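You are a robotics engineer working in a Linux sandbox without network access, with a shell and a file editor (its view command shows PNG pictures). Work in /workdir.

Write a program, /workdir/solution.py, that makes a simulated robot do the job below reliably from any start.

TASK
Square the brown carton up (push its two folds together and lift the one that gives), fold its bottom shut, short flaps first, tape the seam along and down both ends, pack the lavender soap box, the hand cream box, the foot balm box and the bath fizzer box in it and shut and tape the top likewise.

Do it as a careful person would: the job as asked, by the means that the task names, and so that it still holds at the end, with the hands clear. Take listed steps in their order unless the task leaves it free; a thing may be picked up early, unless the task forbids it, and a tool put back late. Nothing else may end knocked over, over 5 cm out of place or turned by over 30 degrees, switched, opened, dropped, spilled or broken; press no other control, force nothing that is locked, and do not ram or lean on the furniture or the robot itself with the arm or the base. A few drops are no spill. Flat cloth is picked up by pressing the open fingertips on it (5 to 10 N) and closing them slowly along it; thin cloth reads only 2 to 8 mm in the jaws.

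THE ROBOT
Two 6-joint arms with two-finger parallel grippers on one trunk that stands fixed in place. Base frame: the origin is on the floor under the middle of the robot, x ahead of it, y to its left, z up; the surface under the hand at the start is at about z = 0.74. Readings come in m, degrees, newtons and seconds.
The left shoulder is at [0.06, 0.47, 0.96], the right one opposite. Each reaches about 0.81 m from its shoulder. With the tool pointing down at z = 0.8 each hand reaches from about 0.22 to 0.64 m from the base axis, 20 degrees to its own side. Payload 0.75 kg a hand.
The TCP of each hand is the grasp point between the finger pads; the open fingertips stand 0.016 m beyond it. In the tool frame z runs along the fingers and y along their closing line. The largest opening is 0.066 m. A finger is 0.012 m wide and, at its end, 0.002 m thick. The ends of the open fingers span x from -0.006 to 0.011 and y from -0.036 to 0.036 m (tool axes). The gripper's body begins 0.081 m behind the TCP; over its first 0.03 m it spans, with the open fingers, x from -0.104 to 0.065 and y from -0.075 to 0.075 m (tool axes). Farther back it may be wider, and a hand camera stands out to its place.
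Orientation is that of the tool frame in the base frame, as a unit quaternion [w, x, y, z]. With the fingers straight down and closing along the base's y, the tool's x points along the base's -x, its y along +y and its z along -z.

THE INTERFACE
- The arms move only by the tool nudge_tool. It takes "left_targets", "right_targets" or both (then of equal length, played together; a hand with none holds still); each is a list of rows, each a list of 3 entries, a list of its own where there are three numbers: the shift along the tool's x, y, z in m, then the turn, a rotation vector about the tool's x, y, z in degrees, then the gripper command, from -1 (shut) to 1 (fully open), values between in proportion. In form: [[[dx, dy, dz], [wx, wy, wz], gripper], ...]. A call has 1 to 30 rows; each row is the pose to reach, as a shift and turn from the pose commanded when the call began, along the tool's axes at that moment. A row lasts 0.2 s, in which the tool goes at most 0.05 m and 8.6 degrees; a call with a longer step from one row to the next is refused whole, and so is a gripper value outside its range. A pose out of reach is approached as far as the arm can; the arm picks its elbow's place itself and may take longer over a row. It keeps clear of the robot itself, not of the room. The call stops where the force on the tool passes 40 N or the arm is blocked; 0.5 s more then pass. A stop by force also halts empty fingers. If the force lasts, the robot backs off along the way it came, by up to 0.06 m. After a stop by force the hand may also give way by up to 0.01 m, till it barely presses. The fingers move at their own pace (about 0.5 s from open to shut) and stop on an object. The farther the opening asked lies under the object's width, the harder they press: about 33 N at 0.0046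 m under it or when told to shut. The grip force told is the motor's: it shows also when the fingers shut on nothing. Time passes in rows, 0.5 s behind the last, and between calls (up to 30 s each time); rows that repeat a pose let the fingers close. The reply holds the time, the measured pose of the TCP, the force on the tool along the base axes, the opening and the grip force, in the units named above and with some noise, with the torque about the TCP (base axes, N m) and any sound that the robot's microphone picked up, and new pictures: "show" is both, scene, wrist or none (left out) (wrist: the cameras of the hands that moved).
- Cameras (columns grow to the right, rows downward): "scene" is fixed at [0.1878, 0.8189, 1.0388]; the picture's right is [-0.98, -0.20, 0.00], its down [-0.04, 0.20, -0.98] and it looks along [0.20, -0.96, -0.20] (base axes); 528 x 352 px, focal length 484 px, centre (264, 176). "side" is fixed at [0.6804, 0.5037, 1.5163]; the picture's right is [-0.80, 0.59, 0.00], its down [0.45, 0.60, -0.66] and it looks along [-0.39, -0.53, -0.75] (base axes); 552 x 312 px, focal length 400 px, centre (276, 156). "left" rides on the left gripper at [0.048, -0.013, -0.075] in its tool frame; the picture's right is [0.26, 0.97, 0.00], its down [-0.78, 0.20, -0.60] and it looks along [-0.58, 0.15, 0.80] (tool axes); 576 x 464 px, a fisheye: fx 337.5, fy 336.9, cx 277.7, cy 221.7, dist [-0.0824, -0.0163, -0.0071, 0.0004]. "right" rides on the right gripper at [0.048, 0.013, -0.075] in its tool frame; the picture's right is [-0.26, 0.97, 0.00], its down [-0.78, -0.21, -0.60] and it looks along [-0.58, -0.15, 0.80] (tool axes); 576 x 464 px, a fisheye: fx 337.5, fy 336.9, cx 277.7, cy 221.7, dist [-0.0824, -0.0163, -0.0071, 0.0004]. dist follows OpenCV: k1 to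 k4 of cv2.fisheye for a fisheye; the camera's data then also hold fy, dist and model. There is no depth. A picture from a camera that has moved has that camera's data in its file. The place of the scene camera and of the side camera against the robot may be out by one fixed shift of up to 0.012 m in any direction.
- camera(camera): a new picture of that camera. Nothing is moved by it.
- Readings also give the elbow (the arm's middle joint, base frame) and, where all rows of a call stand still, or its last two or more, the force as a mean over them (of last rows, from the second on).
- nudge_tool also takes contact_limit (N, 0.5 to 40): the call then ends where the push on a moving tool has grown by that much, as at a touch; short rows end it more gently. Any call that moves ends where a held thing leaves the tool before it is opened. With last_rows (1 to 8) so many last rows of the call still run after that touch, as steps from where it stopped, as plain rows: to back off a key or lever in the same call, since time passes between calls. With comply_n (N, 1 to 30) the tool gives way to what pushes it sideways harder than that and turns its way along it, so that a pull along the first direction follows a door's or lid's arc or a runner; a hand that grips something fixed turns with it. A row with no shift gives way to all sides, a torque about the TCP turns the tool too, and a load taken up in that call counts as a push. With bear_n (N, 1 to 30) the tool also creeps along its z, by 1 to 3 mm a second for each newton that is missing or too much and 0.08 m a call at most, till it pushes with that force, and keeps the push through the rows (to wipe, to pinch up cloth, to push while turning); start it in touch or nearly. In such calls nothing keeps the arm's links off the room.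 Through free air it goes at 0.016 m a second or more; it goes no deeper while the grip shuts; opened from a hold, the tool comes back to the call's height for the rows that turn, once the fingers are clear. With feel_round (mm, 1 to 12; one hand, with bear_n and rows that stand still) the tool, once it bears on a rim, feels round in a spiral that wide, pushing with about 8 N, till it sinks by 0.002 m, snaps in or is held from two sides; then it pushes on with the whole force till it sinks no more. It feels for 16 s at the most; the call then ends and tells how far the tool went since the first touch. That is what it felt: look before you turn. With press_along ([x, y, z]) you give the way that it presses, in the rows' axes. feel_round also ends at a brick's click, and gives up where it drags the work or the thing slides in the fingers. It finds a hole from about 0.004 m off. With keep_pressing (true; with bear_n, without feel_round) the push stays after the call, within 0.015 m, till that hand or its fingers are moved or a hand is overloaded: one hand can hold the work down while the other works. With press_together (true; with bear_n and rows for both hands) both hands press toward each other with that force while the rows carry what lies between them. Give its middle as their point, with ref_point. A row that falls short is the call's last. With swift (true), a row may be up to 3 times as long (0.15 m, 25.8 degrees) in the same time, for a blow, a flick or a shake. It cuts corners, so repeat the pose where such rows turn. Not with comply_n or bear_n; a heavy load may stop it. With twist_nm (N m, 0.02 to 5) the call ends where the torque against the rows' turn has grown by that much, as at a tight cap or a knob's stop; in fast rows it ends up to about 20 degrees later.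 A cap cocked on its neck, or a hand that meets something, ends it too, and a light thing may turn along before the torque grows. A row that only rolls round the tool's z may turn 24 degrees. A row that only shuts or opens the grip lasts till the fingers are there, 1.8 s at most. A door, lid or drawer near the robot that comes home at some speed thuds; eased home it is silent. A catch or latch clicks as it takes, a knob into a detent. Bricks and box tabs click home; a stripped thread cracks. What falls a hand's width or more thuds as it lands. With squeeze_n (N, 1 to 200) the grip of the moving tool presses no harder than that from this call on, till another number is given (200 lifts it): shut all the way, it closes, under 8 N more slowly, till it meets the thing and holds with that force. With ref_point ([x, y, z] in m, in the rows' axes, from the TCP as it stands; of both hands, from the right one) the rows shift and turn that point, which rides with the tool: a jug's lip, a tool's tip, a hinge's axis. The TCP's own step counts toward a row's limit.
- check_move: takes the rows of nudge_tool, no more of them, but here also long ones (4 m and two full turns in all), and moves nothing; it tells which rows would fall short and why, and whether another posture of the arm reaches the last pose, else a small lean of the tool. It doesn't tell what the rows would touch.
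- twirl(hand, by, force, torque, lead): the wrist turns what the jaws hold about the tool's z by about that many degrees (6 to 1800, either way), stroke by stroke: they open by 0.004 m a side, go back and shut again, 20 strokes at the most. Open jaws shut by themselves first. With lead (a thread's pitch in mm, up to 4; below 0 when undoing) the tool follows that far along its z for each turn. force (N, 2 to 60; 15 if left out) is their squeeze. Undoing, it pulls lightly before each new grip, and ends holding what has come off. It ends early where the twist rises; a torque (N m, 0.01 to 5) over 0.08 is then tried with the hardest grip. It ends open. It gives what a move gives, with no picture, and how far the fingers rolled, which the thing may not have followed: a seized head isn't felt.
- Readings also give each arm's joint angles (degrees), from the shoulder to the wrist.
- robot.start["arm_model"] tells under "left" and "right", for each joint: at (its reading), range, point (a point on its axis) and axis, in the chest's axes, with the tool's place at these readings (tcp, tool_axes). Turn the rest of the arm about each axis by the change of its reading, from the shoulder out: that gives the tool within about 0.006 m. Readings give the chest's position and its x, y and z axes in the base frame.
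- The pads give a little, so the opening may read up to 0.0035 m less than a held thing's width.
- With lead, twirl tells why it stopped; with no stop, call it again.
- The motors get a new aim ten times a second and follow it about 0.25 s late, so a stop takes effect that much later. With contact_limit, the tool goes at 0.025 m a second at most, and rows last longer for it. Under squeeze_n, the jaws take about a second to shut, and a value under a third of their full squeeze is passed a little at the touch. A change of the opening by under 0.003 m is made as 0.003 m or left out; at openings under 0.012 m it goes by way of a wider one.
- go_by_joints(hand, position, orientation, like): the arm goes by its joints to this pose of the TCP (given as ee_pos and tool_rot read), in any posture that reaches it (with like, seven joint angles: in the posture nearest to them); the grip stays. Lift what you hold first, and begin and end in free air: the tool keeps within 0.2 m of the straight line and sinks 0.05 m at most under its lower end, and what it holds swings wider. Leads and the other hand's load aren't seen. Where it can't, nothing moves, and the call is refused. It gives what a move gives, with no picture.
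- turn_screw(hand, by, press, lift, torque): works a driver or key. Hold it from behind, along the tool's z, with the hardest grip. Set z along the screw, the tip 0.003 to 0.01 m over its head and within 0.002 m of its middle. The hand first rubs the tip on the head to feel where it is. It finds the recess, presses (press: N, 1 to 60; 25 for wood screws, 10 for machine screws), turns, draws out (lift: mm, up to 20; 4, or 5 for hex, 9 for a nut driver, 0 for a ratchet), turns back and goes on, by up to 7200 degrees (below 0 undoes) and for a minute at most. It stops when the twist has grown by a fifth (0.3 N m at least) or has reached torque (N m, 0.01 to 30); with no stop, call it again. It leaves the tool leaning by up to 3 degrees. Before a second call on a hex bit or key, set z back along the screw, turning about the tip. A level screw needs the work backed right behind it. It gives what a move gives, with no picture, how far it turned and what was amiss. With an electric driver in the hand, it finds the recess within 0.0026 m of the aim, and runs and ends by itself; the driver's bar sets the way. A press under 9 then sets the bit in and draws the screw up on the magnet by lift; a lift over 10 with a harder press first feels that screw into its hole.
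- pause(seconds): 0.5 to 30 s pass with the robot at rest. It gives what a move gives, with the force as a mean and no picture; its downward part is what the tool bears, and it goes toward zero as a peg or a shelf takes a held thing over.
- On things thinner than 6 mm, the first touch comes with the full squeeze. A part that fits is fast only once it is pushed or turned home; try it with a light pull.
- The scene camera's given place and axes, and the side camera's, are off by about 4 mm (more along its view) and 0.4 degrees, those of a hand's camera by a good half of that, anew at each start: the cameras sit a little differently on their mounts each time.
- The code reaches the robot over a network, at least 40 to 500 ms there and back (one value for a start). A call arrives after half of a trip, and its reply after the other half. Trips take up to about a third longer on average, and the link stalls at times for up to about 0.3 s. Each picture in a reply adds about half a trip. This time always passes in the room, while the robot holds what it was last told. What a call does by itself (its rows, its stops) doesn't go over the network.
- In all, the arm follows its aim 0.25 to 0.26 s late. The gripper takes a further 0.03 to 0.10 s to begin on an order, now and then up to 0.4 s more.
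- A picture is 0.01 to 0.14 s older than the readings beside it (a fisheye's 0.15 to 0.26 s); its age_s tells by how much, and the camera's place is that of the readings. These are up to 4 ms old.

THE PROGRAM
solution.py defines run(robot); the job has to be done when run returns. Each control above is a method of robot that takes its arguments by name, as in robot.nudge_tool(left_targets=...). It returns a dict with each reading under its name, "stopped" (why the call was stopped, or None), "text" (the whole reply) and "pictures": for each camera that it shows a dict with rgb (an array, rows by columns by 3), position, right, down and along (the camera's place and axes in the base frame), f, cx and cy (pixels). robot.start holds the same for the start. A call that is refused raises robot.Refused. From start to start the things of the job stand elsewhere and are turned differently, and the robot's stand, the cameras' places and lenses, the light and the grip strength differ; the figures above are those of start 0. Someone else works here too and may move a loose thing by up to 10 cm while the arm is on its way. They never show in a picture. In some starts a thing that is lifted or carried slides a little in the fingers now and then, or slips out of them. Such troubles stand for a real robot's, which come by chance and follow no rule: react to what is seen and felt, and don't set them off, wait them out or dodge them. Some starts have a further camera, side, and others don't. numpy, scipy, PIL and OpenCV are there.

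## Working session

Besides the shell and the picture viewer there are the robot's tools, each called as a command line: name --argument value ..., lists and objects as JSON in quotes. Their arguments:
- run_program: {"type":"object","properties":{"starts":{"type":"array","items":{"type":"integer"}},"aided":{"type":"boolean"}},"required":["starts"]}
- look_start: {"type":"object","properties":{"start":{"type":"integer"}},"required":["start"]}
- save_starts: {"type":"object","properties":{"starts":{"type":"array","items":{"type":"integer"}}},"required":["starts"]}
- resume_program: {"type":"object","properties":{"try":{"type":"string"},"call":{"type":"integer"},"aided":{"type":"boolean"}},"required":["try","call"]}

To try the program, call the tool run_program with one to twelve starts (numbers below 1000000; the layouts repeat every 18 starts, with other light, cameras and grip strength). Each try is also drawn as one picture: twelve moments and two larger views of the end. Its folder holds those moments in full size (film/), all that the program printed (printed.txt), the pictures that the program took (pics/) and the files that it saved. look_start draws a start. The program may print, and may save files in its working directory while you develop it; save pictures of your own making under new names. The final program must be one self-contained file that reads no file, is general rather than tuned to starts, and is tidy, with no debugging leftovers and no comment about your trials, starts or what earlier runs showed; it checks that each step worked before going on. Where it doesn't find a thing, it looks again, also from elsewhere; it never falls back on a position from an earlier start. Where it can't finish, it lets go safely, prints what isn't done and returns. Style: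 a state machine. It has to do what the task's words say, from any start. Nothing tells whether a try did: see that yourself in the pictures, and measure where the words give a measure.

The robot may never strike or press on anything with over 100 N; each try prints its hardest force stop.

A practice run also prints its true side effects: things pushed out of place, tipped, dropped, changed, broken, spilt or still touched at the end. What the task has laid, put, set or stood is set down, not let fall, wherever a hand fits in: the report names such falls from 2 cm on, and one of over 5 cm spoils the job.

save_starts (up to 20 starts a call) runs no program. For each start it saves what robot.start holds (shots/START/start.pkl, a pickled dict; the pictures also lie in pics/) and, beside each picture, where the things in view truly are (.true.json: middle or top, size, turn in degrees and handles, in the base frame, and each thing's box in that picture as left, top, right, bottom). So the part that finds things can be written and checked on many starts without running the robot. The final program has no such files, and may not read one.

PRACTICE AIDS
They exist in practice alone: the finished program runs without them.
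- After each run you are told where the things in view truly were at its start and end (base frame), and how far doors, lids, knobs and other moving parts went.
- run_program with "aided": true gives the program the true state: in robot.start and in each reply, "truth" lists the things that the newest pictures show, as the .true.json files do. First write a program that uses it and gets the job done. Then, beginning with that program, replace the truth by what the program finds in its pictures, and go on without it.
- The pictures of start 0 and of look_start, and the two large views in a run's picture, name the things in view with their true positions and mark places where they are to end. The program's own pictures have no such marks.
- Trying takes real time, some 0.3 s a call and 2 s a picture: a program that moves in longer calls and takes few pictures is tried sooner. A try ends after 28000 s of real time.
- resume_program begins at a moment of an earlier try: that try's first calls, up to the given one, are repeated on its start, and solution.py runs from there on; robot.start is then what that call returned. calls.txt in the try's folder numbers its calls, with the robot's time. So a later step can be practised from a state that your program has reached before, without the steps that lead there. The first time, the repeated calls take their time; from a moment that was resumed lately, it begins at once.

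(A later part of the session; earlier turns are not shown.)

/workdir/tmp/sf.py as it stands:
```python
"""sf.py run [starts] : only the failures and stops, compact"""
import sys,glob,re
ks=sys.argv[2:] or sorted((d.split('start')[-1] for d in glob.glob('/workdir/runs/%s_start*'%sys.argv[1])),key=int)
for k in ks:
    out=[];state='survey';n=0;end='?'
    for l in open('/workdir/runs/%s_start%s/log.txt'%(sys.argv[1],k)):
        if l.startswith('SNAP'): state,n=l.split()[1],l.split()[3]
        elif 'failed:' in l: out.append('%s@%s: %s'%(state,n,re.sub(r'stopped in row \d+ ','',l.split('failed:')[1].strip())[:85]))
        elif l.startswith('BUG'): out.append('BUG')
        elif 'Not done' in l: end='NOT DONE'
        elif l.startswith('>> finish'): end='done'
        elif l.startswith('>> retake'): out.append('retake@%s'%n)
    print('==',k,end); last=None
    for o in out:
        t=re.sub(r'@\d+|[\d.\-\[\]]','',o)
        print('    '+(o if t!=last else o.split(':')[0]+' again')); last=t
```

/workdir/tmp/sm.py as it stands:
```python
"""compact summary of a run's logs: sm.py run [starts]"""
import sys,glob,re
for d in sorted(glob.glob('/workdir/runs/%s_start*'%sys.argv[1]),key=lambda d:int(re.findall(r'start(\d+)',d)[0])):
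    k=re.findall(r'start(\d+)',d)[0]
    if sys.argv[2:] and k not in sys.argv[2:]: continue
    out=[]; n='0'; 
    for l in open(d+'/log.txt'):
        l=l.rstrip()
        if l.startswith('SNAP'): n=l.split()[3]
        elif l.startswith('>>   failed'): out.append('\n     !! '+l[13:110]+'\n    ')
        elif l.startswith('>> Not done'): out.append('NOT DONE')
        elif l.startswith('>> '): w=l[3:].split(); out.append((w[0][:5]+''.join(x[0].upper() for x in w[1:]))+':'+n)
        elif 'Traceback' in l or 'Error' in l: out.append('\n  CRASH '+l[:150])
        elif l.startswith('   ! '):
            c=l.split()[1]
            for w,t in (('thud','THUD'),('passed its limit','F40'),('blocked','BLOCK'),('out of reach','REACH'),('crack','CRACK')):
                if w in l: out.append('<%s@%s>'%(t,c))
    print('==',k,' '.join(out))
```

run_program --starts '[19,24,14,17]' --aided true

```text
start 19: the program ran to its end; ended at 1787 s after 800 calls; force stops 0; side effects: none; picture: runs/090_start19/film.png
truly, at the start (base frame, m): brown carton middle [0.446, -0.038, 0.742], turned -105.0 degrees; lavender soap box middle [0.355, 0.338, 0.759], turned -62.0 degrees; brown carton inside top [0.403, -0.027, 0.813], turned -105.0 degrees; hand cream box middle [0.432, 0.373, 0.761], turned -62.0 degrees; foot balm box middle [0.416, 0.214, 0.758], turned -62.0 degrees; bath fizzer box middle [0.494, 0.247, 0.769], turned -62.0 degrees; brown carton back bottom flap middle [0.327, -0.152, 0.751], turned to 0.0 degrees (shut 90.0, open 0.0); brown carton front bottom flap middle [0.362, -0.016, 0.742], turned to 0.0 degrees (shut 90.0, open 0.0); brown carton left bottom flap middle [0.374, 0.012, 0.748], turned to 0.0 degrees (shut 90.0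, open 0.0); brown carton back wall middle [0.41, -0.174, 0.751], turned to 178.0 degrees (shut 90.0, open 0.0); brown carton left wall middle [0.454, -0.009, 0.748], turned to 2.0 degrees (shut 90.0, open 0.0); brown carton back top flap middle [0.494, -0.196, 0.751], turned to 0.0 degrees (shut 90.0, open 0.0); brown carton front top flap middle [0.529, -0.06, 0.742], turned to 0.0 degrees (shut 90.0, open 0.0); brown carton left top flap middle [0.533, -0.03, 0.748], turned to 0.0 degrees (shut 90.0, open 0.0); grey gift tray middle [0.422, 0.297, 0.746], turned -62.0 degrees; carton leaflet middle [0.75, -0.1, 0.873], turned -90.0 degrees
truly, at the end (base frame, m): brown carton middle [0.365, -0.174, 0.792], turned 162.0 degrees; tape gun middle [0.47, -0.431, 0.769], turned -1.0 degrees; grey gift tray middle [0.418, 0.299, 0.746], turned -61.0 degrees; brown carton front top flap middle [0.376, -0.14, 0.843], turned to 90.3 degrees (shut 90.0, open 0.0); brown carton left top flap middle [0.448, -0.126, 0.838], turned to 91.2 degrees (shut 90.0, open 0.0); brown carton right top flap middle [0.322, -0.084, 0.838], turned to 92.3 degrees (shut 90.0, open 0.0); brown carton back top flap middle [0.395, -0.07, 0.843], turned to 90.4 degrees (shut 90.0, open 0.0)
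truly, parts that move: brown carton back bottom flap turns from 90 (shut) to 0 (open) degrees: 0 at the start, -7.7 to 90.8 on the way, 90.3 at the end; brown carton front bottom flap turns from 90 (shut) to 0 (open) degrees: 0 at the start, -0.3 to 91.2 on the way, 90.1 at the end; brown carton left bottom flap turns from 90 (shut) to 0 (open) degrees: 0 at the start, 0 to 158.6 on the way, 90 at the end; brown carton back wall turns from 90 (shut) to 0 (open) degrees: 178 at the start, 45 to 178 on the way, 91.4 at the end; brown carton left wall turns from 90 (shut) to 0 (open) degrees: 2 at the start, 2 to 135 on the way, 88.6 at the end; brown carton back top flap turns from 90 (shut) to 0 (open) degrees: 0 at the start, -155.8 to 90.5 on the way, 90.4 at the end; brown carton front top flap turns from 90 (shut) to 0 (open) degrees: 0 at the start, -153.5 to 90.5 on the way, 90.3 at the end; brown carton left top flap turns from 90 (shut) to 0 (open) degrees: 0 at the start, 0 to 149.3 on the way, 91.2 at the end

start 24: the program ran to its end; ended at 3036 s after 1802 calls; force stops 1, the hardest at 40 N; side effects: none; picture: runs/090_start24/film.png
truly, at the start (base frame, m): brown carton middle [0.36, -0.14, 0.742], turned -118.0 degrees; lavender soap box middle [0.466, 0.273, 0.759], turned 172.0 degrees; brown carton inside top [0.321, -0.119, 0.813], turned -118.0 degrees; hand cream box middle [0.449, 0.189, 0.761], turned 172.0 degrees; foot balm box middle [0.33, 0.296, 0.758], turned 172.0 degrees; bath fizzer box middle [0.311, 0.213, 0.769], turned 172.0 degrees; grey gift tray middle [0.393, 0.242, 0.746], turned 172.0 degrees; brown carton left bottom flap middle [0.302, -0.075, 0.748], turned to 0.0 degrees (shut 90.0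, open 0.0); brown carton front bottom flap middle [0.284, -0.099, 0.742], turned to 0.0 degrees (shut 90.0, open 0.0); brown carton back bottom flap middle [0.217, -0.222, 0.751], turned to 0.0 degrees (shut 90.0, open 0.0); brown carton left wall middle [0.374, -0.114, 0.748], turned to 2.0 degrees (shut 90.0, open 0.0); brown carton back wall middle [0.293, -0.263, 0.751], turned to 178.0 degrees (shut 90.0, open 0.0); brown carton right bottom flap middle [0.206, -0.251, 0.744], turned to -0.0 degrees (shut 90.0, open 0.0); brown carton right wall middle [0.279, -0.29, 0.744], turned to 2.0 degrees (shut 90.0, open 0.0); brown carton left top flap middle [0.447, -0.153, 0.748], turned to 0.0 degrees (shut 90.0, open 0.0); brown carton front top flap middle [0.436, -0.182, 0.742], turned to 0.0 degrees (shut 90.0, open 0.0)
truly, at the end (base frame, m): brown carton middle [0.323, -0.18, 0.792], turned 157.0 degrees; grey gift tray middle [0.397, 0.252, 0.746], turned 172.0 degrees; brown carton front top flap middle [0.337, -0.148, 0.843], turned to 90.2 degrees (shut 90.0, open 0.0); tape gun middle [0.531, -0.474, 0.769], turned -4.0 degrees; brown carton left top flap middle [0.409, -0.14, 0.839], turned to 90.6 degrees (shut 90.0, open 0.0); brown carton left wall middle [0.442, -0.152, 0.792], turned to 87.2 degrees (shut 90.0, open 0.0); brown carton right top flap middle [0.288, -0.086, 0.838], turned to 92.6 degrees (shut 90.0, open 0.0); brown carton back top flap middle [0.359, -0.079, 0.843], turned to 90.4 degrees (shut 90.0, open 0.0)
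truly, parts that move: brown carton left bottom flap turns from 90 (shut) to 0 (open) degrees: 0 at the start, 0 to 154.5 on the way, 89.8 at the end; brown carton front bottom flap turns from 90 (shut) to 0 (open) degrees: 0 at the start, -0.4 to 90.6 on the way, 90.1 at the end; brown carton back bottom flap turns from 90 (shut) to 0 (open) degrees: 0 at the start, -5.6 to 91 on the way, 90.2 at the end; brown carton left wall turns from 90 (shut) to 0 (open) degrees: 2 at the start, 2 to 135 on the way, 87.2 at the end; brown carton back wall turns from 90 (shut) to 0 (open) degrees: 178 at the start, 45 to 178 on the way, 92.8 at the end; brown carton right bottom flap turns from 90 (shut) to 0 (open) degrees: -0 at the start, -0 to 171.3 on the way, 89.8 at the end; brown carton right wall turns from 90 (shut) to 0 (open) degrees: 2 at the start, 2 to 135 on the way, 87.2 at the end; brown carton left top flap turns from 90 (shut) to 0 (open) degrees: 0 at the start, 0 to 149.6 on the way, 90.6 at the end

start 14: the program ran to its end; ended at 1677 s after 732 calls; force stops 0; side effects: none; picture: runs/090_start14/film.png
truly, at the start (base frame, m): brown carton middle [0.365, -0.209, 0.742], turned -107.0 degrees; lavender soap box middle [0.522, 0.079, 0.759], turned 95.0 degrees; brown carton inside top [0.323, -0.196, 0.813], turned -107.0 degrees; hand cream box middle [0.437, 0.078, 0.761], turned 95.0 degrees; foot balm box middle [0.516, 0.217, 0.758], turned 95.0 degrees; bath fizzer box middle [0.431, 0.218, 0.769], turned 95.0 degrees; grey gift tray middle [0.477, 0.144, 0.746], turned 95.0 degrees; brown carton left wall middle [0.374, -0.18, 0.748], turned to 2.0 degrees (shut 90.0, open 0.0); brown carton left bottom flap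 middle [0.295, -0.156, 0.748], turned to 0.0 degrees (shut 90.0, open 0.0); brown carton front bottom flap middle [0.283, -0.184, 0.742], turned to 0.0 degrees (shut 90.0, open 0.0); brown carton left top flap middle [0.453, -0.203, 0.748], turned to 0.0 degrees (shut 90.0, open 0.0); brown carton back wall middle [0.325, -0.343, 0.751], turned to 178.0 degrees (shut 90.0, open 0.0); brown carton front top flap middle [0.448, -0.233, 0.742], turned to 0.0 degrees (shut 90.0, open 0.0); red pajama shorts middle [0.689, 0.11, 0.773], its own corners (two of the hem, then the upper outer ends) [[0.643, 0.121, 0.741], [0.652, -0.009, 0.741], [0.756, -0.008, 0.746], [0.782, 0.14, 0.742]], the middle of its top edge [0.709, 0.035, 0.741], 18% lying open; brown carton back bottom flap middle [0.243, -0.318, 0.751], turned to 0.0 degrees (shut 90.0, open 0.0); brown carton back top flap middle [0.408, -0.368, 0.751], turned to 0.0 degrees (shut 90.0, open 0.0)
truly, at the end (base frame, m): brown carton middle [0.36, -0.18, 0.792], turned 160.0 degrees; tape gun middle [0.357, -0.645, 0.769], turned -6.0 degrees; brown carton front top flap middle [0.372, -0.146, 0.843], turned to 90.2 degrees (shut 90.0, open 0.0); brown carton left top flap middle [0.444, -0.135, 0.839], turned to 90.2 degrees (shut 90.0, open 0.0); brown carton right top flap middle [0.32, -0.088, 0.838], turned to 91.9 degrees (shut 90.0, open 0.0); brown carton back top flap middle [0.392, -0.077, 0.843], turned to 90.4 degrees (shut 90.0, open 0.0); brown carton left wall middle [0.478, -0.146, 0.792], turned to 88.0 degrees (shut 90.0, open 0.0)
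truly, parts that move: brown carton left wall turns from 90 (shut) to 0 (open) degrees: 2 at the start, 2 to 135 on the way, 88 at the end; brown carton left bottom flap turns from 90 (shut) to 0 (open) degrees: 0 at the start, 0 to 151.6 on the way, 89.9 at the end; brown carton front bottom flap turns from 90 (shut) to 0 (open) degrees: 0 at the start, -1 to 90.6 on the way, 90.2 at the end; brown carton left top flap turns from 90 (shut) to 0 (open) degrees: 0 at the start, 0 to 144.5 on the way, 90.2 at the end; brown carton back wall turns from 90 (shut) to 0 (open) degrees: 178 at the start, 45 to 178 on the way, 92 at the end; brown carton front top flap turns from 90 (shut) to 0 (open) degrees: 0 at the start, -151.8 to 90.4 on the way, 90.2 at the end; brown carton back bottom flap turns from 90 (shut) to 0 (open) degrees: 0 at the start, -4.8 to 90.7 on the way, 90.2 at the end; brown carton back top flap turns from 90 (shut) to 0 (open) degrees: 0 at the start, -151.6 to 90.4 on the way, 90.4 at the end

start 17: the program ran to its end; ended at 2399 s after 1475 calls; force stops 0; side effects: none; picture: runs/090_start17/film.png
truly, at the start (base frame, m): brown carton middle [0.427, -0.169, 0.742], turned -118.0 degrees; lavender soap box middle [0.462, 0.116, 0.759], turned 159.0 degrees; brown carton inside top [0.388, -0.148, 0.813], turned -118.0 degrees; hand cream box middle [0.426, 0.039, 0.761], turned 159.0 degrees; foot balm box middle [0.336, 0.171, 0.758], turned 159.0 degrees; bath fizzer box middle [0.297, 0.095, 0.769], turned 159.0 degrees; grey gift tray middle [0.384, 0.104, 0.746], turned 159.0 degrees; brown carton back bottom flap middle [0.285, -0.251, 0.751], turned to 0.0 degrees (shut 90.0, open 0.0); brown carton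 back wall middle [0.361, -0.292, 0.751], turned to 178.0 degrees (shut 90.0, open 0.0); brown carton right bottom flap middle [0.274, -0.279, 0.744], turned to -0.0 degrees (shut 90.0, open 0.0); brown carton right wall middle [0.346, -0.318, 0.744], turned to 2.0 degrees (shut 90.0, open 0.0); brown carton front bottom flap middle [0.351, -0.128, 0.742], turned to 0.0 degrees (shut 90.0, open 0.0); brown carton left bottom flap middle [0.369, -0.103, 0.748], turned to 0.0 degrees (shut 90.0, open 0.0); brown carton left wall middle [0.442, -0.142, 0.748], turned to 2.0 degrees (shut 90.0, open 0.0); brown carton back top flap middle [0.437, -0.333, 0.751], turned to 0.0 degrees (shut 90.0, open 0.0); brown carton right top flap middle [0.419, -0.357, 0.744], turned to -0.0 degrees (shut 90.0, open 0.0)
truly, at the end (base frame, m): brown carton middle [0.349, -0.178, 0.792], turned 165.0 degrees; tape gun middle [0.432, -0.525, 0.769], turned 12.0 degrees; brown carton front top flap middle [0.359, -0.143, 0.843], turned to 90.5 degrees (shut 90.0, open 0.0); brown carton left top flap middle [0.43, -0.126, 0.836], turned to 94.5 degrees (shut 90.0, open 0.0); brown carton right top flap middle [0.303, -0.09, 0.834], turned to 98.4 degrees (shut 90.0, open 0.0); brown carton back top flap middle [0.375, -0.073, 0.843], turned to 90.7 degrees (shut 90.0, open 0.0); brown carton left wall middle [0.465, -0.134, 0.792], turned to 88.6 degrees (shut 90.0, open 0.0); grey gift tray middle [0.388, 0.103, 0.746], turned 158.0 degrees
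truly, parts that move: brown carton back bottom flap turns from 90 (shut) to 0 (open) degrees: 0 at the start, -6.7 to 91 on the way, 90.2 at the end; brown carton back wall turns from 90 (shut) to 0 (open) degrees: 178 at the start, 45 to 178 on the way, 91.4 at the end; brown carton right bottom flap turns from 90 (shut) to 0 (open) degrees: -0 at the start, -0 to 160.6 on the way, 89.9 at the end; brown carton right wall turns from 90 (shut) to 0 (open) degrees: 2 at the start, 2 to 135 on the way, 88.6 at the end; brown carton front bottom flap turns from 90 (shut) to 0 (open) degrees: 0 at the start, 0 to 90.7 on the way, 90.2 at the end; brown carton left bottom flap turns from 90 (shut) to 0 (open) degrees: 0 at the start, 0 to 159.4 on the way, 89.8 at the end; brown carton left wall turns from 90 (shut) to 0 (open) degrees: 2 at the start, 2 to 135 on the way, 88.6 at the end; brown carton back top flap turns from 90 (shut) to 0 (open) degrees: 0 at the start, -156.9 to 90.8 on the way, 90.7 at the end
```

```bash
cd /workdir; python3 tmp/sm.py 090; python3 tmp/sf.py 090 | cut -c1-260 | head -80
```

```text
== 14 surve:0 calib:16 takeS:86 clearT:88 alignF:107 sightF:122 openF:148 strai:170 standU:193 foldSF:212 foldLF:232 fetchG:266 tape:286 tapeE:316 returG:345 turnO:371 spreaF:405 pickB:435 setB:445 pickB:458 setB:469 pickB:480 setB:492 pickB:502 setB:514 foldSF:533 foldLF:564 fetchG:583 tape:603 tapeE:637 returG:666 clearC:691 <REACH@695> returT:702 finis:726
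== 17 surve:0 calib:16 takeS:95 clearT:97 alignF:118 sightF:131 openF:161 strai:183 standU:206 foldSF:225 foldLF:244 fetchG:286 tape:305 tapeE:367 
     !! no tape comes off the roll on the near end
     drawB:432 lookA:451 foldLF:462 fetchG:481 tape:500 tapeE:556 
     !! no tape comes off the roll on the near end
     drawB:619 lookA:638 foldLF:649 fetchG:668 
     !! the hands were stopped: stopped in row 9 (right hand): the held thing left the tool; the commande
     drawB:690 lookA:706 foldLF:717 fetchG:737 tape:756 tapeE:813 returG:842 turnO:867 spreaF:898 pickB:934 setB:949 pickB:962 setB:977 pickB:991 setB:1008 pickB:1020 setB:1038 foldSF:1058 <REACH@1078> <REACH@1080> <REACH@1082> 
     !! the left hand was stopped on its way: a row fell short
     drawB:1086 lookA:1094 foldSF:1106 <REACH@1108> <REACH@1110> <REACH@1112> 
     !! the left hand was stopped on its way: a row fell short
     drawB:1116 lookA:1124 foldSF:1136 foldLF:1154 fetchG:1174 tape:1195 tapeE:1236 
     !! the tape has broken on the near end
     drawB:1253 lookA:1272 foldLF:1285 fetchG:1304 tape:1323 tapeE:1368 
     !! no tape comes off the roll on the near end
     giveU:1431 NOT DONE
== 19 surve:0 calib:16 takeS:100 clearT:102 alignF:123 sightF:125 openF:152 strai:175 standU:199 foldSF:220 foldLF:237 fetchG:271 tape:289 tapeE:320 returG:381 turnO:406 turnO:437 spreaF:471 pickB:502 setB:512 pickB:521 setB:533 pickB:544 setB:556 pickB:567 setB:579 foldSF:595 foldLF:628 fetchG:648 tape:672 tapeE:703 returG:734 clearC:759 returT:769 finis:795
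== 24 surve:0 calib:16 takeS:93 clearT:95 alignF:125 sightF:138 openF:165 strai:188 standU:211 foldSF:228 foldLF:247 fetchG:287 tape:315 
     !! no tape comes off the roll on the seam
     drawB:394 lookA:412 foldLF:423 fetchG:441 tape:462 
     !! no tape comes off the roll on the far end
     drawB:551 lookA:569 foldLF:580 fetchG:598 tape:617 
     !! no tape comes off the roll on the far end
     drawB:698 lookA:716 foldLF:727 fetchG:745 tape:765 tapeE:825 returG:868 turnO:895 spreaF:926 pickB:961 setB:974 pickB:987 setB:1004 pickB:1017 setB:1034 pickB:1046 setB:1061 foldSF:1082 foldLF:1117 fetchG:1137 tape:1159 tapeE:1217 
     !! no tape comes off the roll on the near end
     drawB:1282 lookA:1301 foldLF:1314 fetchG:1332 tape:1354 tapeE:1396 
     !! the tape has broken on the near end
     drawB:1419 <F40@1429> 
     !! the right hand was stopped on its way: stopped in row 23 (right hand): the force on the tool pass
     drawB:1433 lookA:1448 foldLF:1460 fetchG:1479 tape:1499 tapeE:1557 
     !! the tape has broken on the near end
     drawB:1578 lookA:1598 foldLF:1609 fetchG:1628 tape:1647 tapeE:1695 
     !! no tape comes off the roll on the near end
     giveU:1760 NOT DONE
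== 14 done
== 17 NOT DONE
    tape_end@367: no tape comes off the roll on the near end
    tape_end@556 again
    fetch_gun@668: the hands were stopped: (right hand): the held thing left the tool; the commanded pos
    fold_short_flaps@1058: the left hand was stopped on its way: a row fell short
    fold_short_flaps@1106 again
    tape_end@1236: the tape has broken on the near end
    tape_end@1368: no tape comes off the roll on the near end
== 19 done
== 24 NOT DONE
    tape@315: no tape comes off the roll on the seam
    tape@462: no tape comes off the roll on the far end
    tape@617 again
    tape_end@1217: no tape comes off the roll on the near end
    tape_end@1396: the tape has broken on the near end
    draw_back@1419: the right hand was stopped on its way: (right hand): the force on the tool passed its
    tape_end@1557: the tape has broken on the near end
    tape_end@1695: no tape comes off the roll on the near end
```

```bash
cd /workdir && cat tmp/tp.sh; bash tmp/tp.sh 090 17 1 | cut -c1-170
```

```text
#!/bin/bash
# tp.sh run start n : the n-th tape stroke's log
awk -v N=$3 '/^>> tape$/{c++; on=(c==N)} /^>> (return gun|draw back)/{on=0} on' /workdir/runs/$1_start$2/log.txt | grep -v "^SNAP\|cpu\|box#\|est centre\|^>>\| t=" | sed 's/  */ /g; s/\. / /g; s/\.\]/]/g; s/\[ /[/g; s/ \]/]/g' | awk '/heard:/{sub(/.*heard: /,""); h=h" "$0; next} {print $0 (h?" <"h">":""); h=""}' | cut -c1-${W:-150}
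#312 [-130 3 -28 16 0 0 0] err [-2 -1 8] w 21.1 G21 F [-7 -5 -3] TRUE [-121 -7 -34] rot [-0.8 -1.5] th 0.0
#314 [-130 3 -28 16 0 0 0] err [-1 0 3] w 21.1 G21 F [-7 -5 -4] TRUE [-122 -6 -29] rot [-1.2 -1.4] th 0.1
#316 [-104 3 -28 16 5 0 0] err [-3 1 4] w 21.5 G21 F [-11 -5 -3] TRUE [-118 -6 -29] rot [-1.7 5.6] th 0.8
#318 [-104 3 -28 16 5 0 0] err [-4 1 2] w 21.5 G22 F [-4 -4 -6] TRUE [-116 -5 -27] rot [-1.8 5.3] th 0.8
#320 [-101 3 -16 16 5 0 0] err [-2 -1 1] w 21.5 G21 F [-8 -6 -5] TRUE [-116 -6 -13] rot [-1.2 5.6] th 2.1
#322 [-96 3 -28 16 5 0 0] err [3 -1 -3] w 21.5 G20 F [-7 -3 -4] TRUE [-116 -4 -22] rot [-1.4 5.5] th 1.6
#324 [-93 3 -16 16 5 0 0] err [4 -4 4] w 21.5 G21 F [-7 -3 -7] TRUE [-115 -0 -17] rot [-1.7 5.5] th 1.6 < rip>
#326 [-93 3 -16 16 5 0 0] err [4 -3 1] w 21.5 G21 F [-7 -2 -6] TRUE [-115 -2 -12] rot [-1.9 5.9] th 1.6
#328 [-88 3 -11 18 5 0 0] err [9 0 -6] w 21.5 G21 F [-10 -4 -2] TRUE [-116 -6 0] rot [-1.2 6.2] th 2.8
#330 [-88 3 -11 18 5 0 0] err [8 0 -5] w 21.5 G22 F [-8 -2 0] TRUE [-115 -6 -1] rot [-1.2 6.4] th 2.9
#332 [-88 3 -11 18 5 0 0] err [4 3 -2] w 22.1 G21 F [-4 1 -2] TRUE [-114 -7 -3] rot [-1.8 7.1] th 2.4
#334 [-81 3 -4 18 5 0 0] err [1 6 -3] w 22.4 G21 F [-8 -3 -2] TRUE [-110 -8 7] rot [-2.6 8.5] th 2.6 < rip>
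#336 [-81 3 -4 18 5 0 0] err [1 3 -3] w 22.4 G21 F [-7 -4 -1] TRUE [-110 -6 7] rot [-2.1 8.7] th 2.6
#338 [-96 0 22 6 3 0 0] err [-10 1 3] w 20.5 G19 F [6 5 -7] TRUE [-94 -7 18] rot [-1.9 2.6] th 1.2
#340 [-94 -4 32 1 0 0 0] err [5 -7 3] w 20.5 G19 F [7 5 -7] TRUE [-107 -3 28] rot [-1.7 2.6] th 0.5
#342 [-94 -4 32 1 0 0 0] err [1 -2 0] w 20.5 G19 F [7 4 -8] TRUE [-103 -8 30] rot [-1.9 2.7] th 0.5
#344 [-87 -4 16 1 2 -6 0] err [6 -3 1] w 20.5 G19 F [-8 -4 8] TRUE [-100 -8 14] rot [-1.5 2.7] th 0.0
#346 [-63 -5 14 1 1 -7 0] err [26 -12 0] w 20.8 G20 F [-10 -4 5] TRUE [-99 -5 13] rot [-0.1 3.4] th 1.5
#348 [-63 -5 14 1 1 -7 0] err [8 -2 0] w 22.1 G20 F [-4 -2 10] TRUE [-94 -10 13] rot [-1.9 7.2] th 0.8
#350 [-63 -5 14 1 1 -7 0] err [-24 2 4] w 20.1 G21 F [-2 -1 6] TRUE [-27 -7 14] rot [-2.4 -3.5] th -2.0 < rip>
#352 [-63 -5 14 1 1 -7 0] err [-18 4 4] w 20.1 G21 F [5 3 -1] TRUE [-32 -11 14] rot [-2 -3.7] th -1.3 < rip>
#354 [-63 -5 14 1 1 -7 0] err [-4 1 4] w 20.1 G21 F [3 2 -1] TRUE [-48 -8 14] rot [-2.3 -3] th -1.3 < rip>
#356 [-36 -5 10 1 1 -7 0] err [6 1 0] w 20.1 G21 F [-6 -4 7] TRUE [-29 -8 14] rot [-1.8 -3.6] th -0.6 < rip, rip>
#358 [-36 -5 10 1 1 -7 0] err [1 1 0] w 20.1 G22 F [-6 -6 6] TRUE [-24 -5 14] rot [-2.7 -3.4] th -1.3
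#360 [-10 -5 10 1 1 -7 0] err [-1 2 0] w 20.1 G21 F [-5 -5 5] TRUE [3 -7 14] rot [-2.1 -3.3] th -0.7 < rip>
#364 [26 -8 11 1 1 -7 0] err [1 0 0] w 20.1 G21 F [-4 -4 7] TRUE [37 2 14] rot [-1.8 -3.2] th -0.1 < rip rip>
#366 [60 -8 11 1 1 -7 0] err [4 -2 0] w 20.1 G21 F [-4 -4 6] TRUE [69 4 14] rot [-1.3 -3.3] th -0.0 < rip>
#370 [94 -10 33 82 0 0 0] err [1 -1 5] w 20.1 G21 F [-1 4 -2] TRUE [99 6 16] rot [-1.5 -2.8] th 4.0 < rip>
#372 [94 -10 33 82 0 0 0] err [0 2 1] w 20.1 G21 F [0 2 -3] TRUE [100 3 21] rot [-1.3 -2.3] th 4.6
#374 [94 -10 16 82 0 -5 0] err [0 -2 3] w 20.1 G21 F [2 -1 0] TRUE [96 6 12] rot [-0.9 0.6] th 4.6
#376 [104 -11 12 82 0 -3 0] err [1 -1 -1] w 20.1 G21 F [1 0 1] TRUE [104 6 12] rot [-1.2 1.9] th 5.2
#378 [111 -11 12 82 0 -3 0] err [-1 -2 6] w 20.1 G21 F [0 1 -1] TRUE [112 8 5] rot [-1.5 1.8] th 5.2
#380 [122 -12 -8 82 0 0 0] err [0 1 2] w 20.5 G21 F [-3 4 -2] TRUE [122 3 -26] rot [-1.7 -2.9] th -0.3
#382 [113 -12 -10 82 -5 0 0] err [-2 1 3] w 20.5 G21 F [4 2 -2] TRUE [117 13 -33] rot [-4 -3.5] th -3.5 < rip>
#384 [113 -12 -23 82 -5 0 3] err [-3 3 4] w 20.5 G21 F [5 1 -1] TRUE [118 25 -40] rot [-7.9 -4.2] th -7.1
#386 [113 -12 -37 82 -5 0 3] err [-2 1 3] w 20.8 G21 F [5 2 -1] TRUE [120 31 -56] rot [-9.1 -5.4] th -8.4
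#388 [124 -12 -37 82 0 0 7] err [-1 3 0] w 21.1 G21 F [-3 4 -2] TRUE [125 30 -43] rot [-9.1 -5.4] th -7.1
#390 [122 -12 -8 82 0 0 7] err [-1 1 4] w 21.1 G21 F [1 -1 -7] TRUE [124 32 -17] rot [-9.3 -5.1] th -7.8
#392 [122 -12 -8 82 0 0 7] err [0 0 1] w 21.1 G20 F [1 -2 -9] TRUE [123 34 -15] rot [-9.6 -5.6] th -8.4
#394 [108 -12 -10 82 -5 0 7] err [-10 4 -1] w 21.1 G21 F [11 -2 -6] TRUE [119 31 -16] rot [-9.4 -5.9] th -7.6
#396 [108 -12 -23 82 -5 0 8] err [-10 5 -1] w 21.1 G20 F [9 0 0] TRUE [118 31 -26] rot [-9.3 -5.7] th -7.1
#398 [108 -12 -37 82 -5 0 8] err [-10 4 -1] w 21.5 G21 F [9 -1 -1] TRUE [119 33 -42] rot [-9.8 -6.3] th -7.6
#400 [124 -21 -37 82 0 0 9] err [1 1 -3] w 21.5 G21 F [-3 3 -2] TRUE [123 26 -37] rot [-9.7 -6.6] th -7.8
#402 [122 -21 -8 82 0 0 9] err [0 1 1] w 21.5 G21 F [1 -2 -9] TRUE [123 28 -11] rot [-10 -6.4] th -8.4
#404 [104 -21 -10 82 -5 0 9] err [-14 6 0] w 21.5 G21 F [11 -2 -7] TRUE [119 24 -12] rot [-10.1 -6.5] th -8.2
#406 [104 -21 -23 82 -5 0 9] err [-13 6 -1] w 21.8 G21 F [10 -1 0] TRUE [119 26 -27] rot [-10.8 -7.4] th -8.7
#408 [104 -21 -37 82 -5 0 10] err [-13 6 -2] w 22.1 G22 F [10 0 0] TRUE [119 28 -41] rot [-11 -8.5] th -8.7
#410 [124 -3 -37 82 0 0 11] err [1 -2 1] w 22.4 G21 F [2 -5 -8] TRUE [127 54 -42] rot [-11 -8.6] th -9.5
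#412 [122 -3 -8 82 0 0 11] err [0 1 0] w 22.4 G21 F [1 -1 -9] TRUE [127 50 -12] rot [-10.8 -8.7] th -9.5
#414 [104 -3 -10 82 -5 0 11] err [-12 6 -1] w 22.4 G21 F [12 -3 -8] TRUE [120 49 -13] rot [-11.6 -9.2] th -9.8
#416 [104 -3 -23 82 -5 0 12] err [-11 5 0] w 23.1 G21 F [9 0 0] TRUE [121 53 -27] rot [-12.4 -9.9] th -10.6
#418 [104 -3 -37 82 -5 0 14] err [-10 4 -1] w 23.1 G21 F [9 0 0] TRUE [121 53 -34] rot [-12.6 -10.3] th -11.2
#420 [124 -12 -37 82 0 0 14] err [2 -1 -1] w 23.1 G21 F [-2 3 0] TRUE [130 48 -35] rot [-12.3 -10.5] th -11.4
#422 [122 -12 -8 82 0 0 14] err [-1 2 0] w 23.1 G21 F [1 -2 -8] TRUE [129 44 -7] rot [-12.2 -10.3] th -11.2
#424 [98 -12 -10 82 -5 0 14] err [-15 7 -2] w 23.4 G21 F [13 -3 -7] TRUE [121 42 -8] rot [-13.1 -10.9] th -11.7
#426 [98 -12 -23 82 -5 0 15] err [-15 7 -1] w 23.4 G21 F [12 0 0] TRUE [121 45 -19] rot [-14 -11] th -12.2
#428 [98 -12 -37 82 -5 0 15] err [-14 6 -2] w 23.4 G20 F [11 0 -1] TRUE [121 46 -34] rot [-13.9 -11.4] th -12.2
 TROUBLE no tape comes off the roll on the near end ['step', 'tape_end', 'descend']
```

```bash
cd /workdir && bash tmp/tp.sh 090 14 1 | cut -c1-170
```

```text
#293 [-130 3 -32 12 0 0 0] err [0 2 -1] w 21.6 G26 F [-11 -5 -3] TRUE [-129 -3 -28] rot [-0.1 -0.3] th 1.2
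#295 [-104 3 -32 12 5 0 0] err [3 1 -1] w 21.8 G26 F [-12 -4 -3] TRUE [-115 -4 -29] rot [0.5 2.5] th 2.4 < rip>
#297 [-99 3 -11 14 5 0 0] err [1 2 -1] w 22.4 G26 F [-13 -3 -3] TRUE [-114 -4 -8] rot [0.1 4.1] th 3.0 < rip>
#299 [-96 0 22 6 3 0 0] err [-15 9 -3] w 21.6 G26 F [8 4 -8] TRUE [-79 -11 19] rot [-0.5 -0.7] th 2.4 < rip>
#301 [-94 -4 32 1 0 0 0] err [0 1 -3] w 21.6 G26 F [10 4 -9] TRUE [-92 -8 30] rot [-0.3 -0.6] th 1.9
#303 [-87 -4 16 1 2 -6 0] err [-4 1 -4] w 21.6 G26 F [-11 -4 6] TRUE [-81 -7 14] rot [-0.3 -0.5] th 0.6
#305 [-63 -5 19 1 1 -7 0] err [1 -3 0] w 21.6 G26 F [-8 -4 5] TRUE [-61 -5 14] rot [0.1 -0.6] th 0.6 < rip, rip>
#307 [-36 -5 19 1 1 -7 0] err [1 -3 0] w 21.6 G26 F [-8 -4 4] TRUE [-34 -2 14] rot [-0.5 -0.8] th 0.0 < rip>
#309 [-10 -5 19 1 1 -7 0] err [1 -3 0] w 21.6 G27 F [-8 -3 5] TRUE [-7 -1 14] rot [-0.8 -1.3] th -0.1 < rip>
#313 [26 -8 19 1 1 -7 0] err [0 -2 0] w 21.6 G26 F [-6 -4 5] TRUE [29 -3 14] rot [-0.9 -0.8] th 0.0 < rip>
#315 [60 -8 19 1 1 -7 0] err [0 -1 0] w 21.6 G26 F [-6 -3 5] TRUE [62 -4 14] rot [-0.6 -0.8] th 0.6 < rip>
#319 [94 -10 41 82 0 0 0] err [3 0 0] w 21.6 G26 F [-2 3 -2] TRUE [87 -7 34] rot [0 -1.3] th 5.4 < rip>
#321 [94 -10 16 82 0 -5 0] err [4 -4 -1] w 21.6 G26 F [-1 3 1] TRUE [84 -2 14] rot [-0.2 -0.2] th 3.0
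#323 [104 -11 12 82 0 -3 0] err [5 -1 -3] w 21.6 G26 F [0 -1 0] TRUE [94 -5 12] rot [-0.3 -0.4] th 3.5
#325 [111 -11 12 82 0 -3 0] err [5 -2 -3] w 21.6 G26 F [-2 1 1] TRUE [101 -5 13] rot [-0.1 -0.3] th 4.2
#327 [118 -11 12 82 0 -3 0] err [0 1 3] w 21.6 G26 F [0 2 -1] TRUE [113 -7 5] rot [-0.3 -0.6] th 4.7
#329 [122 -12 -8 82 0 0 0] err [1 2 -2] w 21.6 G26 F [-1 3 -2] TRUE [117 -8 -11] rot [-0.6 -1.1] th -0.2
#331 [113 -12 -10 82 -5 0 0] err [0 0 1] w 22.4 G26 F [4 4 -1] TRUE [116 -3 -31] rot [-1.8 -5.6] th -2.5 < rip>
#333 [113 -12 -23 82 -5 0 7] err [-2 4 3] w 23.6 G25 F [6 0 -2] TRUE [117 3 -43] rot [-3.5 -10.3] th -3.8 < rip>
#335 [113 -12 -37 82 -5 0 11] err [-6 7 3] w 23.6 G26 F [8 0 0] TRUE [116 4 -46] rot [-4.2 -10.3] th -3.7
#337 [115 -14 -37 54 -3 0 11] err [-2 1 3] w 23.6 G26 F [3 -1 -8] TRUE [117 9 -46] rot [-4.2 -10.5] th -2.4
#339 [117 -14 -37 45 -3 0 11] err [1 0 1] w 23.6 G26 F [2 -2 -9] TRUE [117 7 -45] rot [-3.6 -10.4] th -0.6
#341 [119 -14 -37 35 -3 0 11] err [1 0 2] w 23.6 G26 F [5 -1 -4] TRUE [120 8 -46] rot [-4 -10.6] th 0.6 < snap>
```

```bash
cd /workdir && for d in runs/0{79,83,89,90}_start*; do echo -n "$(basename $d):$(grep -o ' G[0-9]* ' $d/log.txt | head -1 | tr -d ' ') "; done; echo; bash tmp/tp.sh 090 24 1 | sed 's/ G2[0-9] F \[[^]]*\]//; s/err //; s/rot //' | cut -c1-130 | head -40
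```

```text
079_start1: 079_start10: 079_start11: 079_start2: 079_start3: 079_start4: 079_start6: 079_start7: 079_start8: 079_start9: 083_start12:G28 083_start13:G33 083_start14: 083_start15:G33 083_start16:G25 083_start17:G21 083_start18: 083_start22:G26 083_start23:G33 083_start24: 083_start25:G26 083_start27:G33 089_start14: 089_start19:G33 089_start20:G33 089_start24:G21 090_start14:G26 090_start17:G21 090_start19:G33 090_start24:G21 
#322 [-130 3 -28 16 0 0 0] [-1 0 8] w 21.7 TRUE [-128 4 -40] [0.2 -0.2] th -0.1
#324 [-130 3 -28 16 0 0 0] [-1 0 4] w 21.7 TRUE [-128 4 -36] [-0 -0.4] th -0.1
#326 [-104 3 -28 16 5 0 0] [-2 0 3] w 22.2 TRUE [-116 5 -35] [-0.1 3.9] th 0.2
#328 [-101 3 -16 16 5 0 0] [-3 -3 5] w 22.5 TRUE [-115 5 -25] [0.4 4.8] th 1.0
#330 [-101 3 -16 16 5 0 0] [-3 0 1] w 22.5 TRUE [-115 2 -20] [0.6 4.7] th 1.6
#332 [-96 3 -28 16 5 0 0] [2 1 -3] w 22.5 TRUE [-115 1 -29] [0.5 4.6] th 1.0
#334 [-93 3 -16 16 5 0 0] [2 -1 3] w 23.0 TRUE [-115 -0 -21] [1.5 5.5] th 2.3
#336 [-88 3 -28 16 5 0 0] [6 0 -4] w 23.0 TRUE [-114 -2 -26] [1.9 5.4] th 2.3
#338 [-88 3 -28 16 5 0 0] [4 2 -3] w 23.2 TRUE [-115 -2 -27] [1.3 6.4] th 1.8
#340 [-85 3 -16 16 5 0 0] [0 0 3] w 23.5 TRUE [-114 0 -20] [1 8] th 1.9
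#342 [-130 -6 -28 16 0 0 0] [0 -2 0] w 21.7 TRUE [-139 -12 -34] [3 2.1] th 3.2
#344 [-104 -6 -28 16 5 0 0] [-1 2 2] w 22.0 TRUE [-117 -11 -40] [1.1 3.2] th 2.0
#346 [-101 -6 -16 16 5 0 0] [-5 0 7] w 22.7 TRUE [-117 -11 -31] [1.8 5.5] th 2.8
#348 [-101 -6 -16 16 5 0 0] [-6 0 2] w 22.7 TRUE [-115 -11 -26] [1.8 5] th 2.8
#350 [-96 -6 -28 16 5 0 0] [1 1 -5] w 22.5 TRUE [-115 -14 -32] [2.2 4.6] th 2.8
#352 [-96 -6 -28 16 5 0 0] [1 1 -3] w 22.5 TRUE [-115 -14 -34] [2.2 4.5] th 2.8
#354 [-93 -6 -16 16 5 0 0] [1 -2 4] w 22.7 TRUE [-115 -11 -28] [2.3 5.4] th 2.9
#356 [-88 -6 -28 16 5 0 0] [7 -1 -4] w 22.7 TRUE [-116 -13 -32] [2.5 5.6] th 2.9
#358 [-85 -6 -16 16 5 0 0] [7 -3 2] w 22.7 TRUE [-117 -11 -25] [2.3 6.4] th 3.0
#360 [-130 12 -28 16 0 0 0] [3 -4 -2] w 21.7 TRUE [-134 -2 -39] [5.6 -0.3] th 5.5
#362 [-104 12 -28 16 5 0 0] [0 1 0] w 22.0 TRUE [-116 -8 -41] [5.8 2.5] th 6.1 < rip>
#364 [-99 12 -11 18 5 0 0] [1 1 0] w 22.0 TRUE [-116 -7 -23] [5.4 3.7] th 6.3
#366 [-92 12 -4 18 5 0 0] [4 -1 0] w 22.5 TRUE [-115 -5 -14] [5.4 4.5] th 6.5
#368 [-96 9 22 6 3 0 0] [-5 3 -3] w 22.5 TRUE [-110 -11 10] [5 5] th 6.7
#370 [-94 5 32 1 0 0 0] [1 -3 -1] w 21.7 TRUE [-93 -13 18] [5.8 -0.7] th 7.0
#372 [-94 5 32 1 0 0 0] [2 -2 0] w 21.7 TRUE [-96 -14 16] [5.9 -0] th 7.1
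#374 [-87 5 16 1 2 -6 0] [3 4 -14] w 21.7 TRUE [-86 -17 15] [4.8 -1] th 6.5
#376 [-63 4 28 1 1 -7 0] [2 -2 -2] w 21.7 TRUE [-61 -14 15] [5.3 -1] th 6.5
#378 [-87 -4 16 1 2 -6 0] [-13 3 0] w 23.8 TRUE [-33 -11 14] [0.3 -10.8] th 1.6
#380 [-63 -5 28 1 1 -7 0] [-3 -5 9] w 23.8 TRUE [-23 -11 14] [2.4 -10] th 2.5
#382 [-63 -5 28 1 1 -7 0] [-3 -4 9] w 23.8 TRUE [-24 -12 14] [2.5 -9.6] th 2.5
#384 [-63 -5 28 1 1 -7 0] [2 -1 8] w 23.5 TRUE [-31 -11 14] [1.1 -9] th 1.5
#386 [-87 14 16 1 2 -6 0] [-16 15 -1] w 23.8 TRUE [-33 -10 14] [1.9 -10.3] th 3.5
#388 [-63 13 28 1 1 -7 0] [3 4 7] w 23.8 TRUE [-32 -13 14] [5.6 -9.1] th 6.8
#390 [-63 13 28 1 1 -7 0] [0 0 7] w 23.5 TRUE [-31 -13 15] [6.8 -8.9] th 7.4
 TROUBLE no tape comes off the roll on the seam ['step', 'tape', 'roll', 'lay']
```

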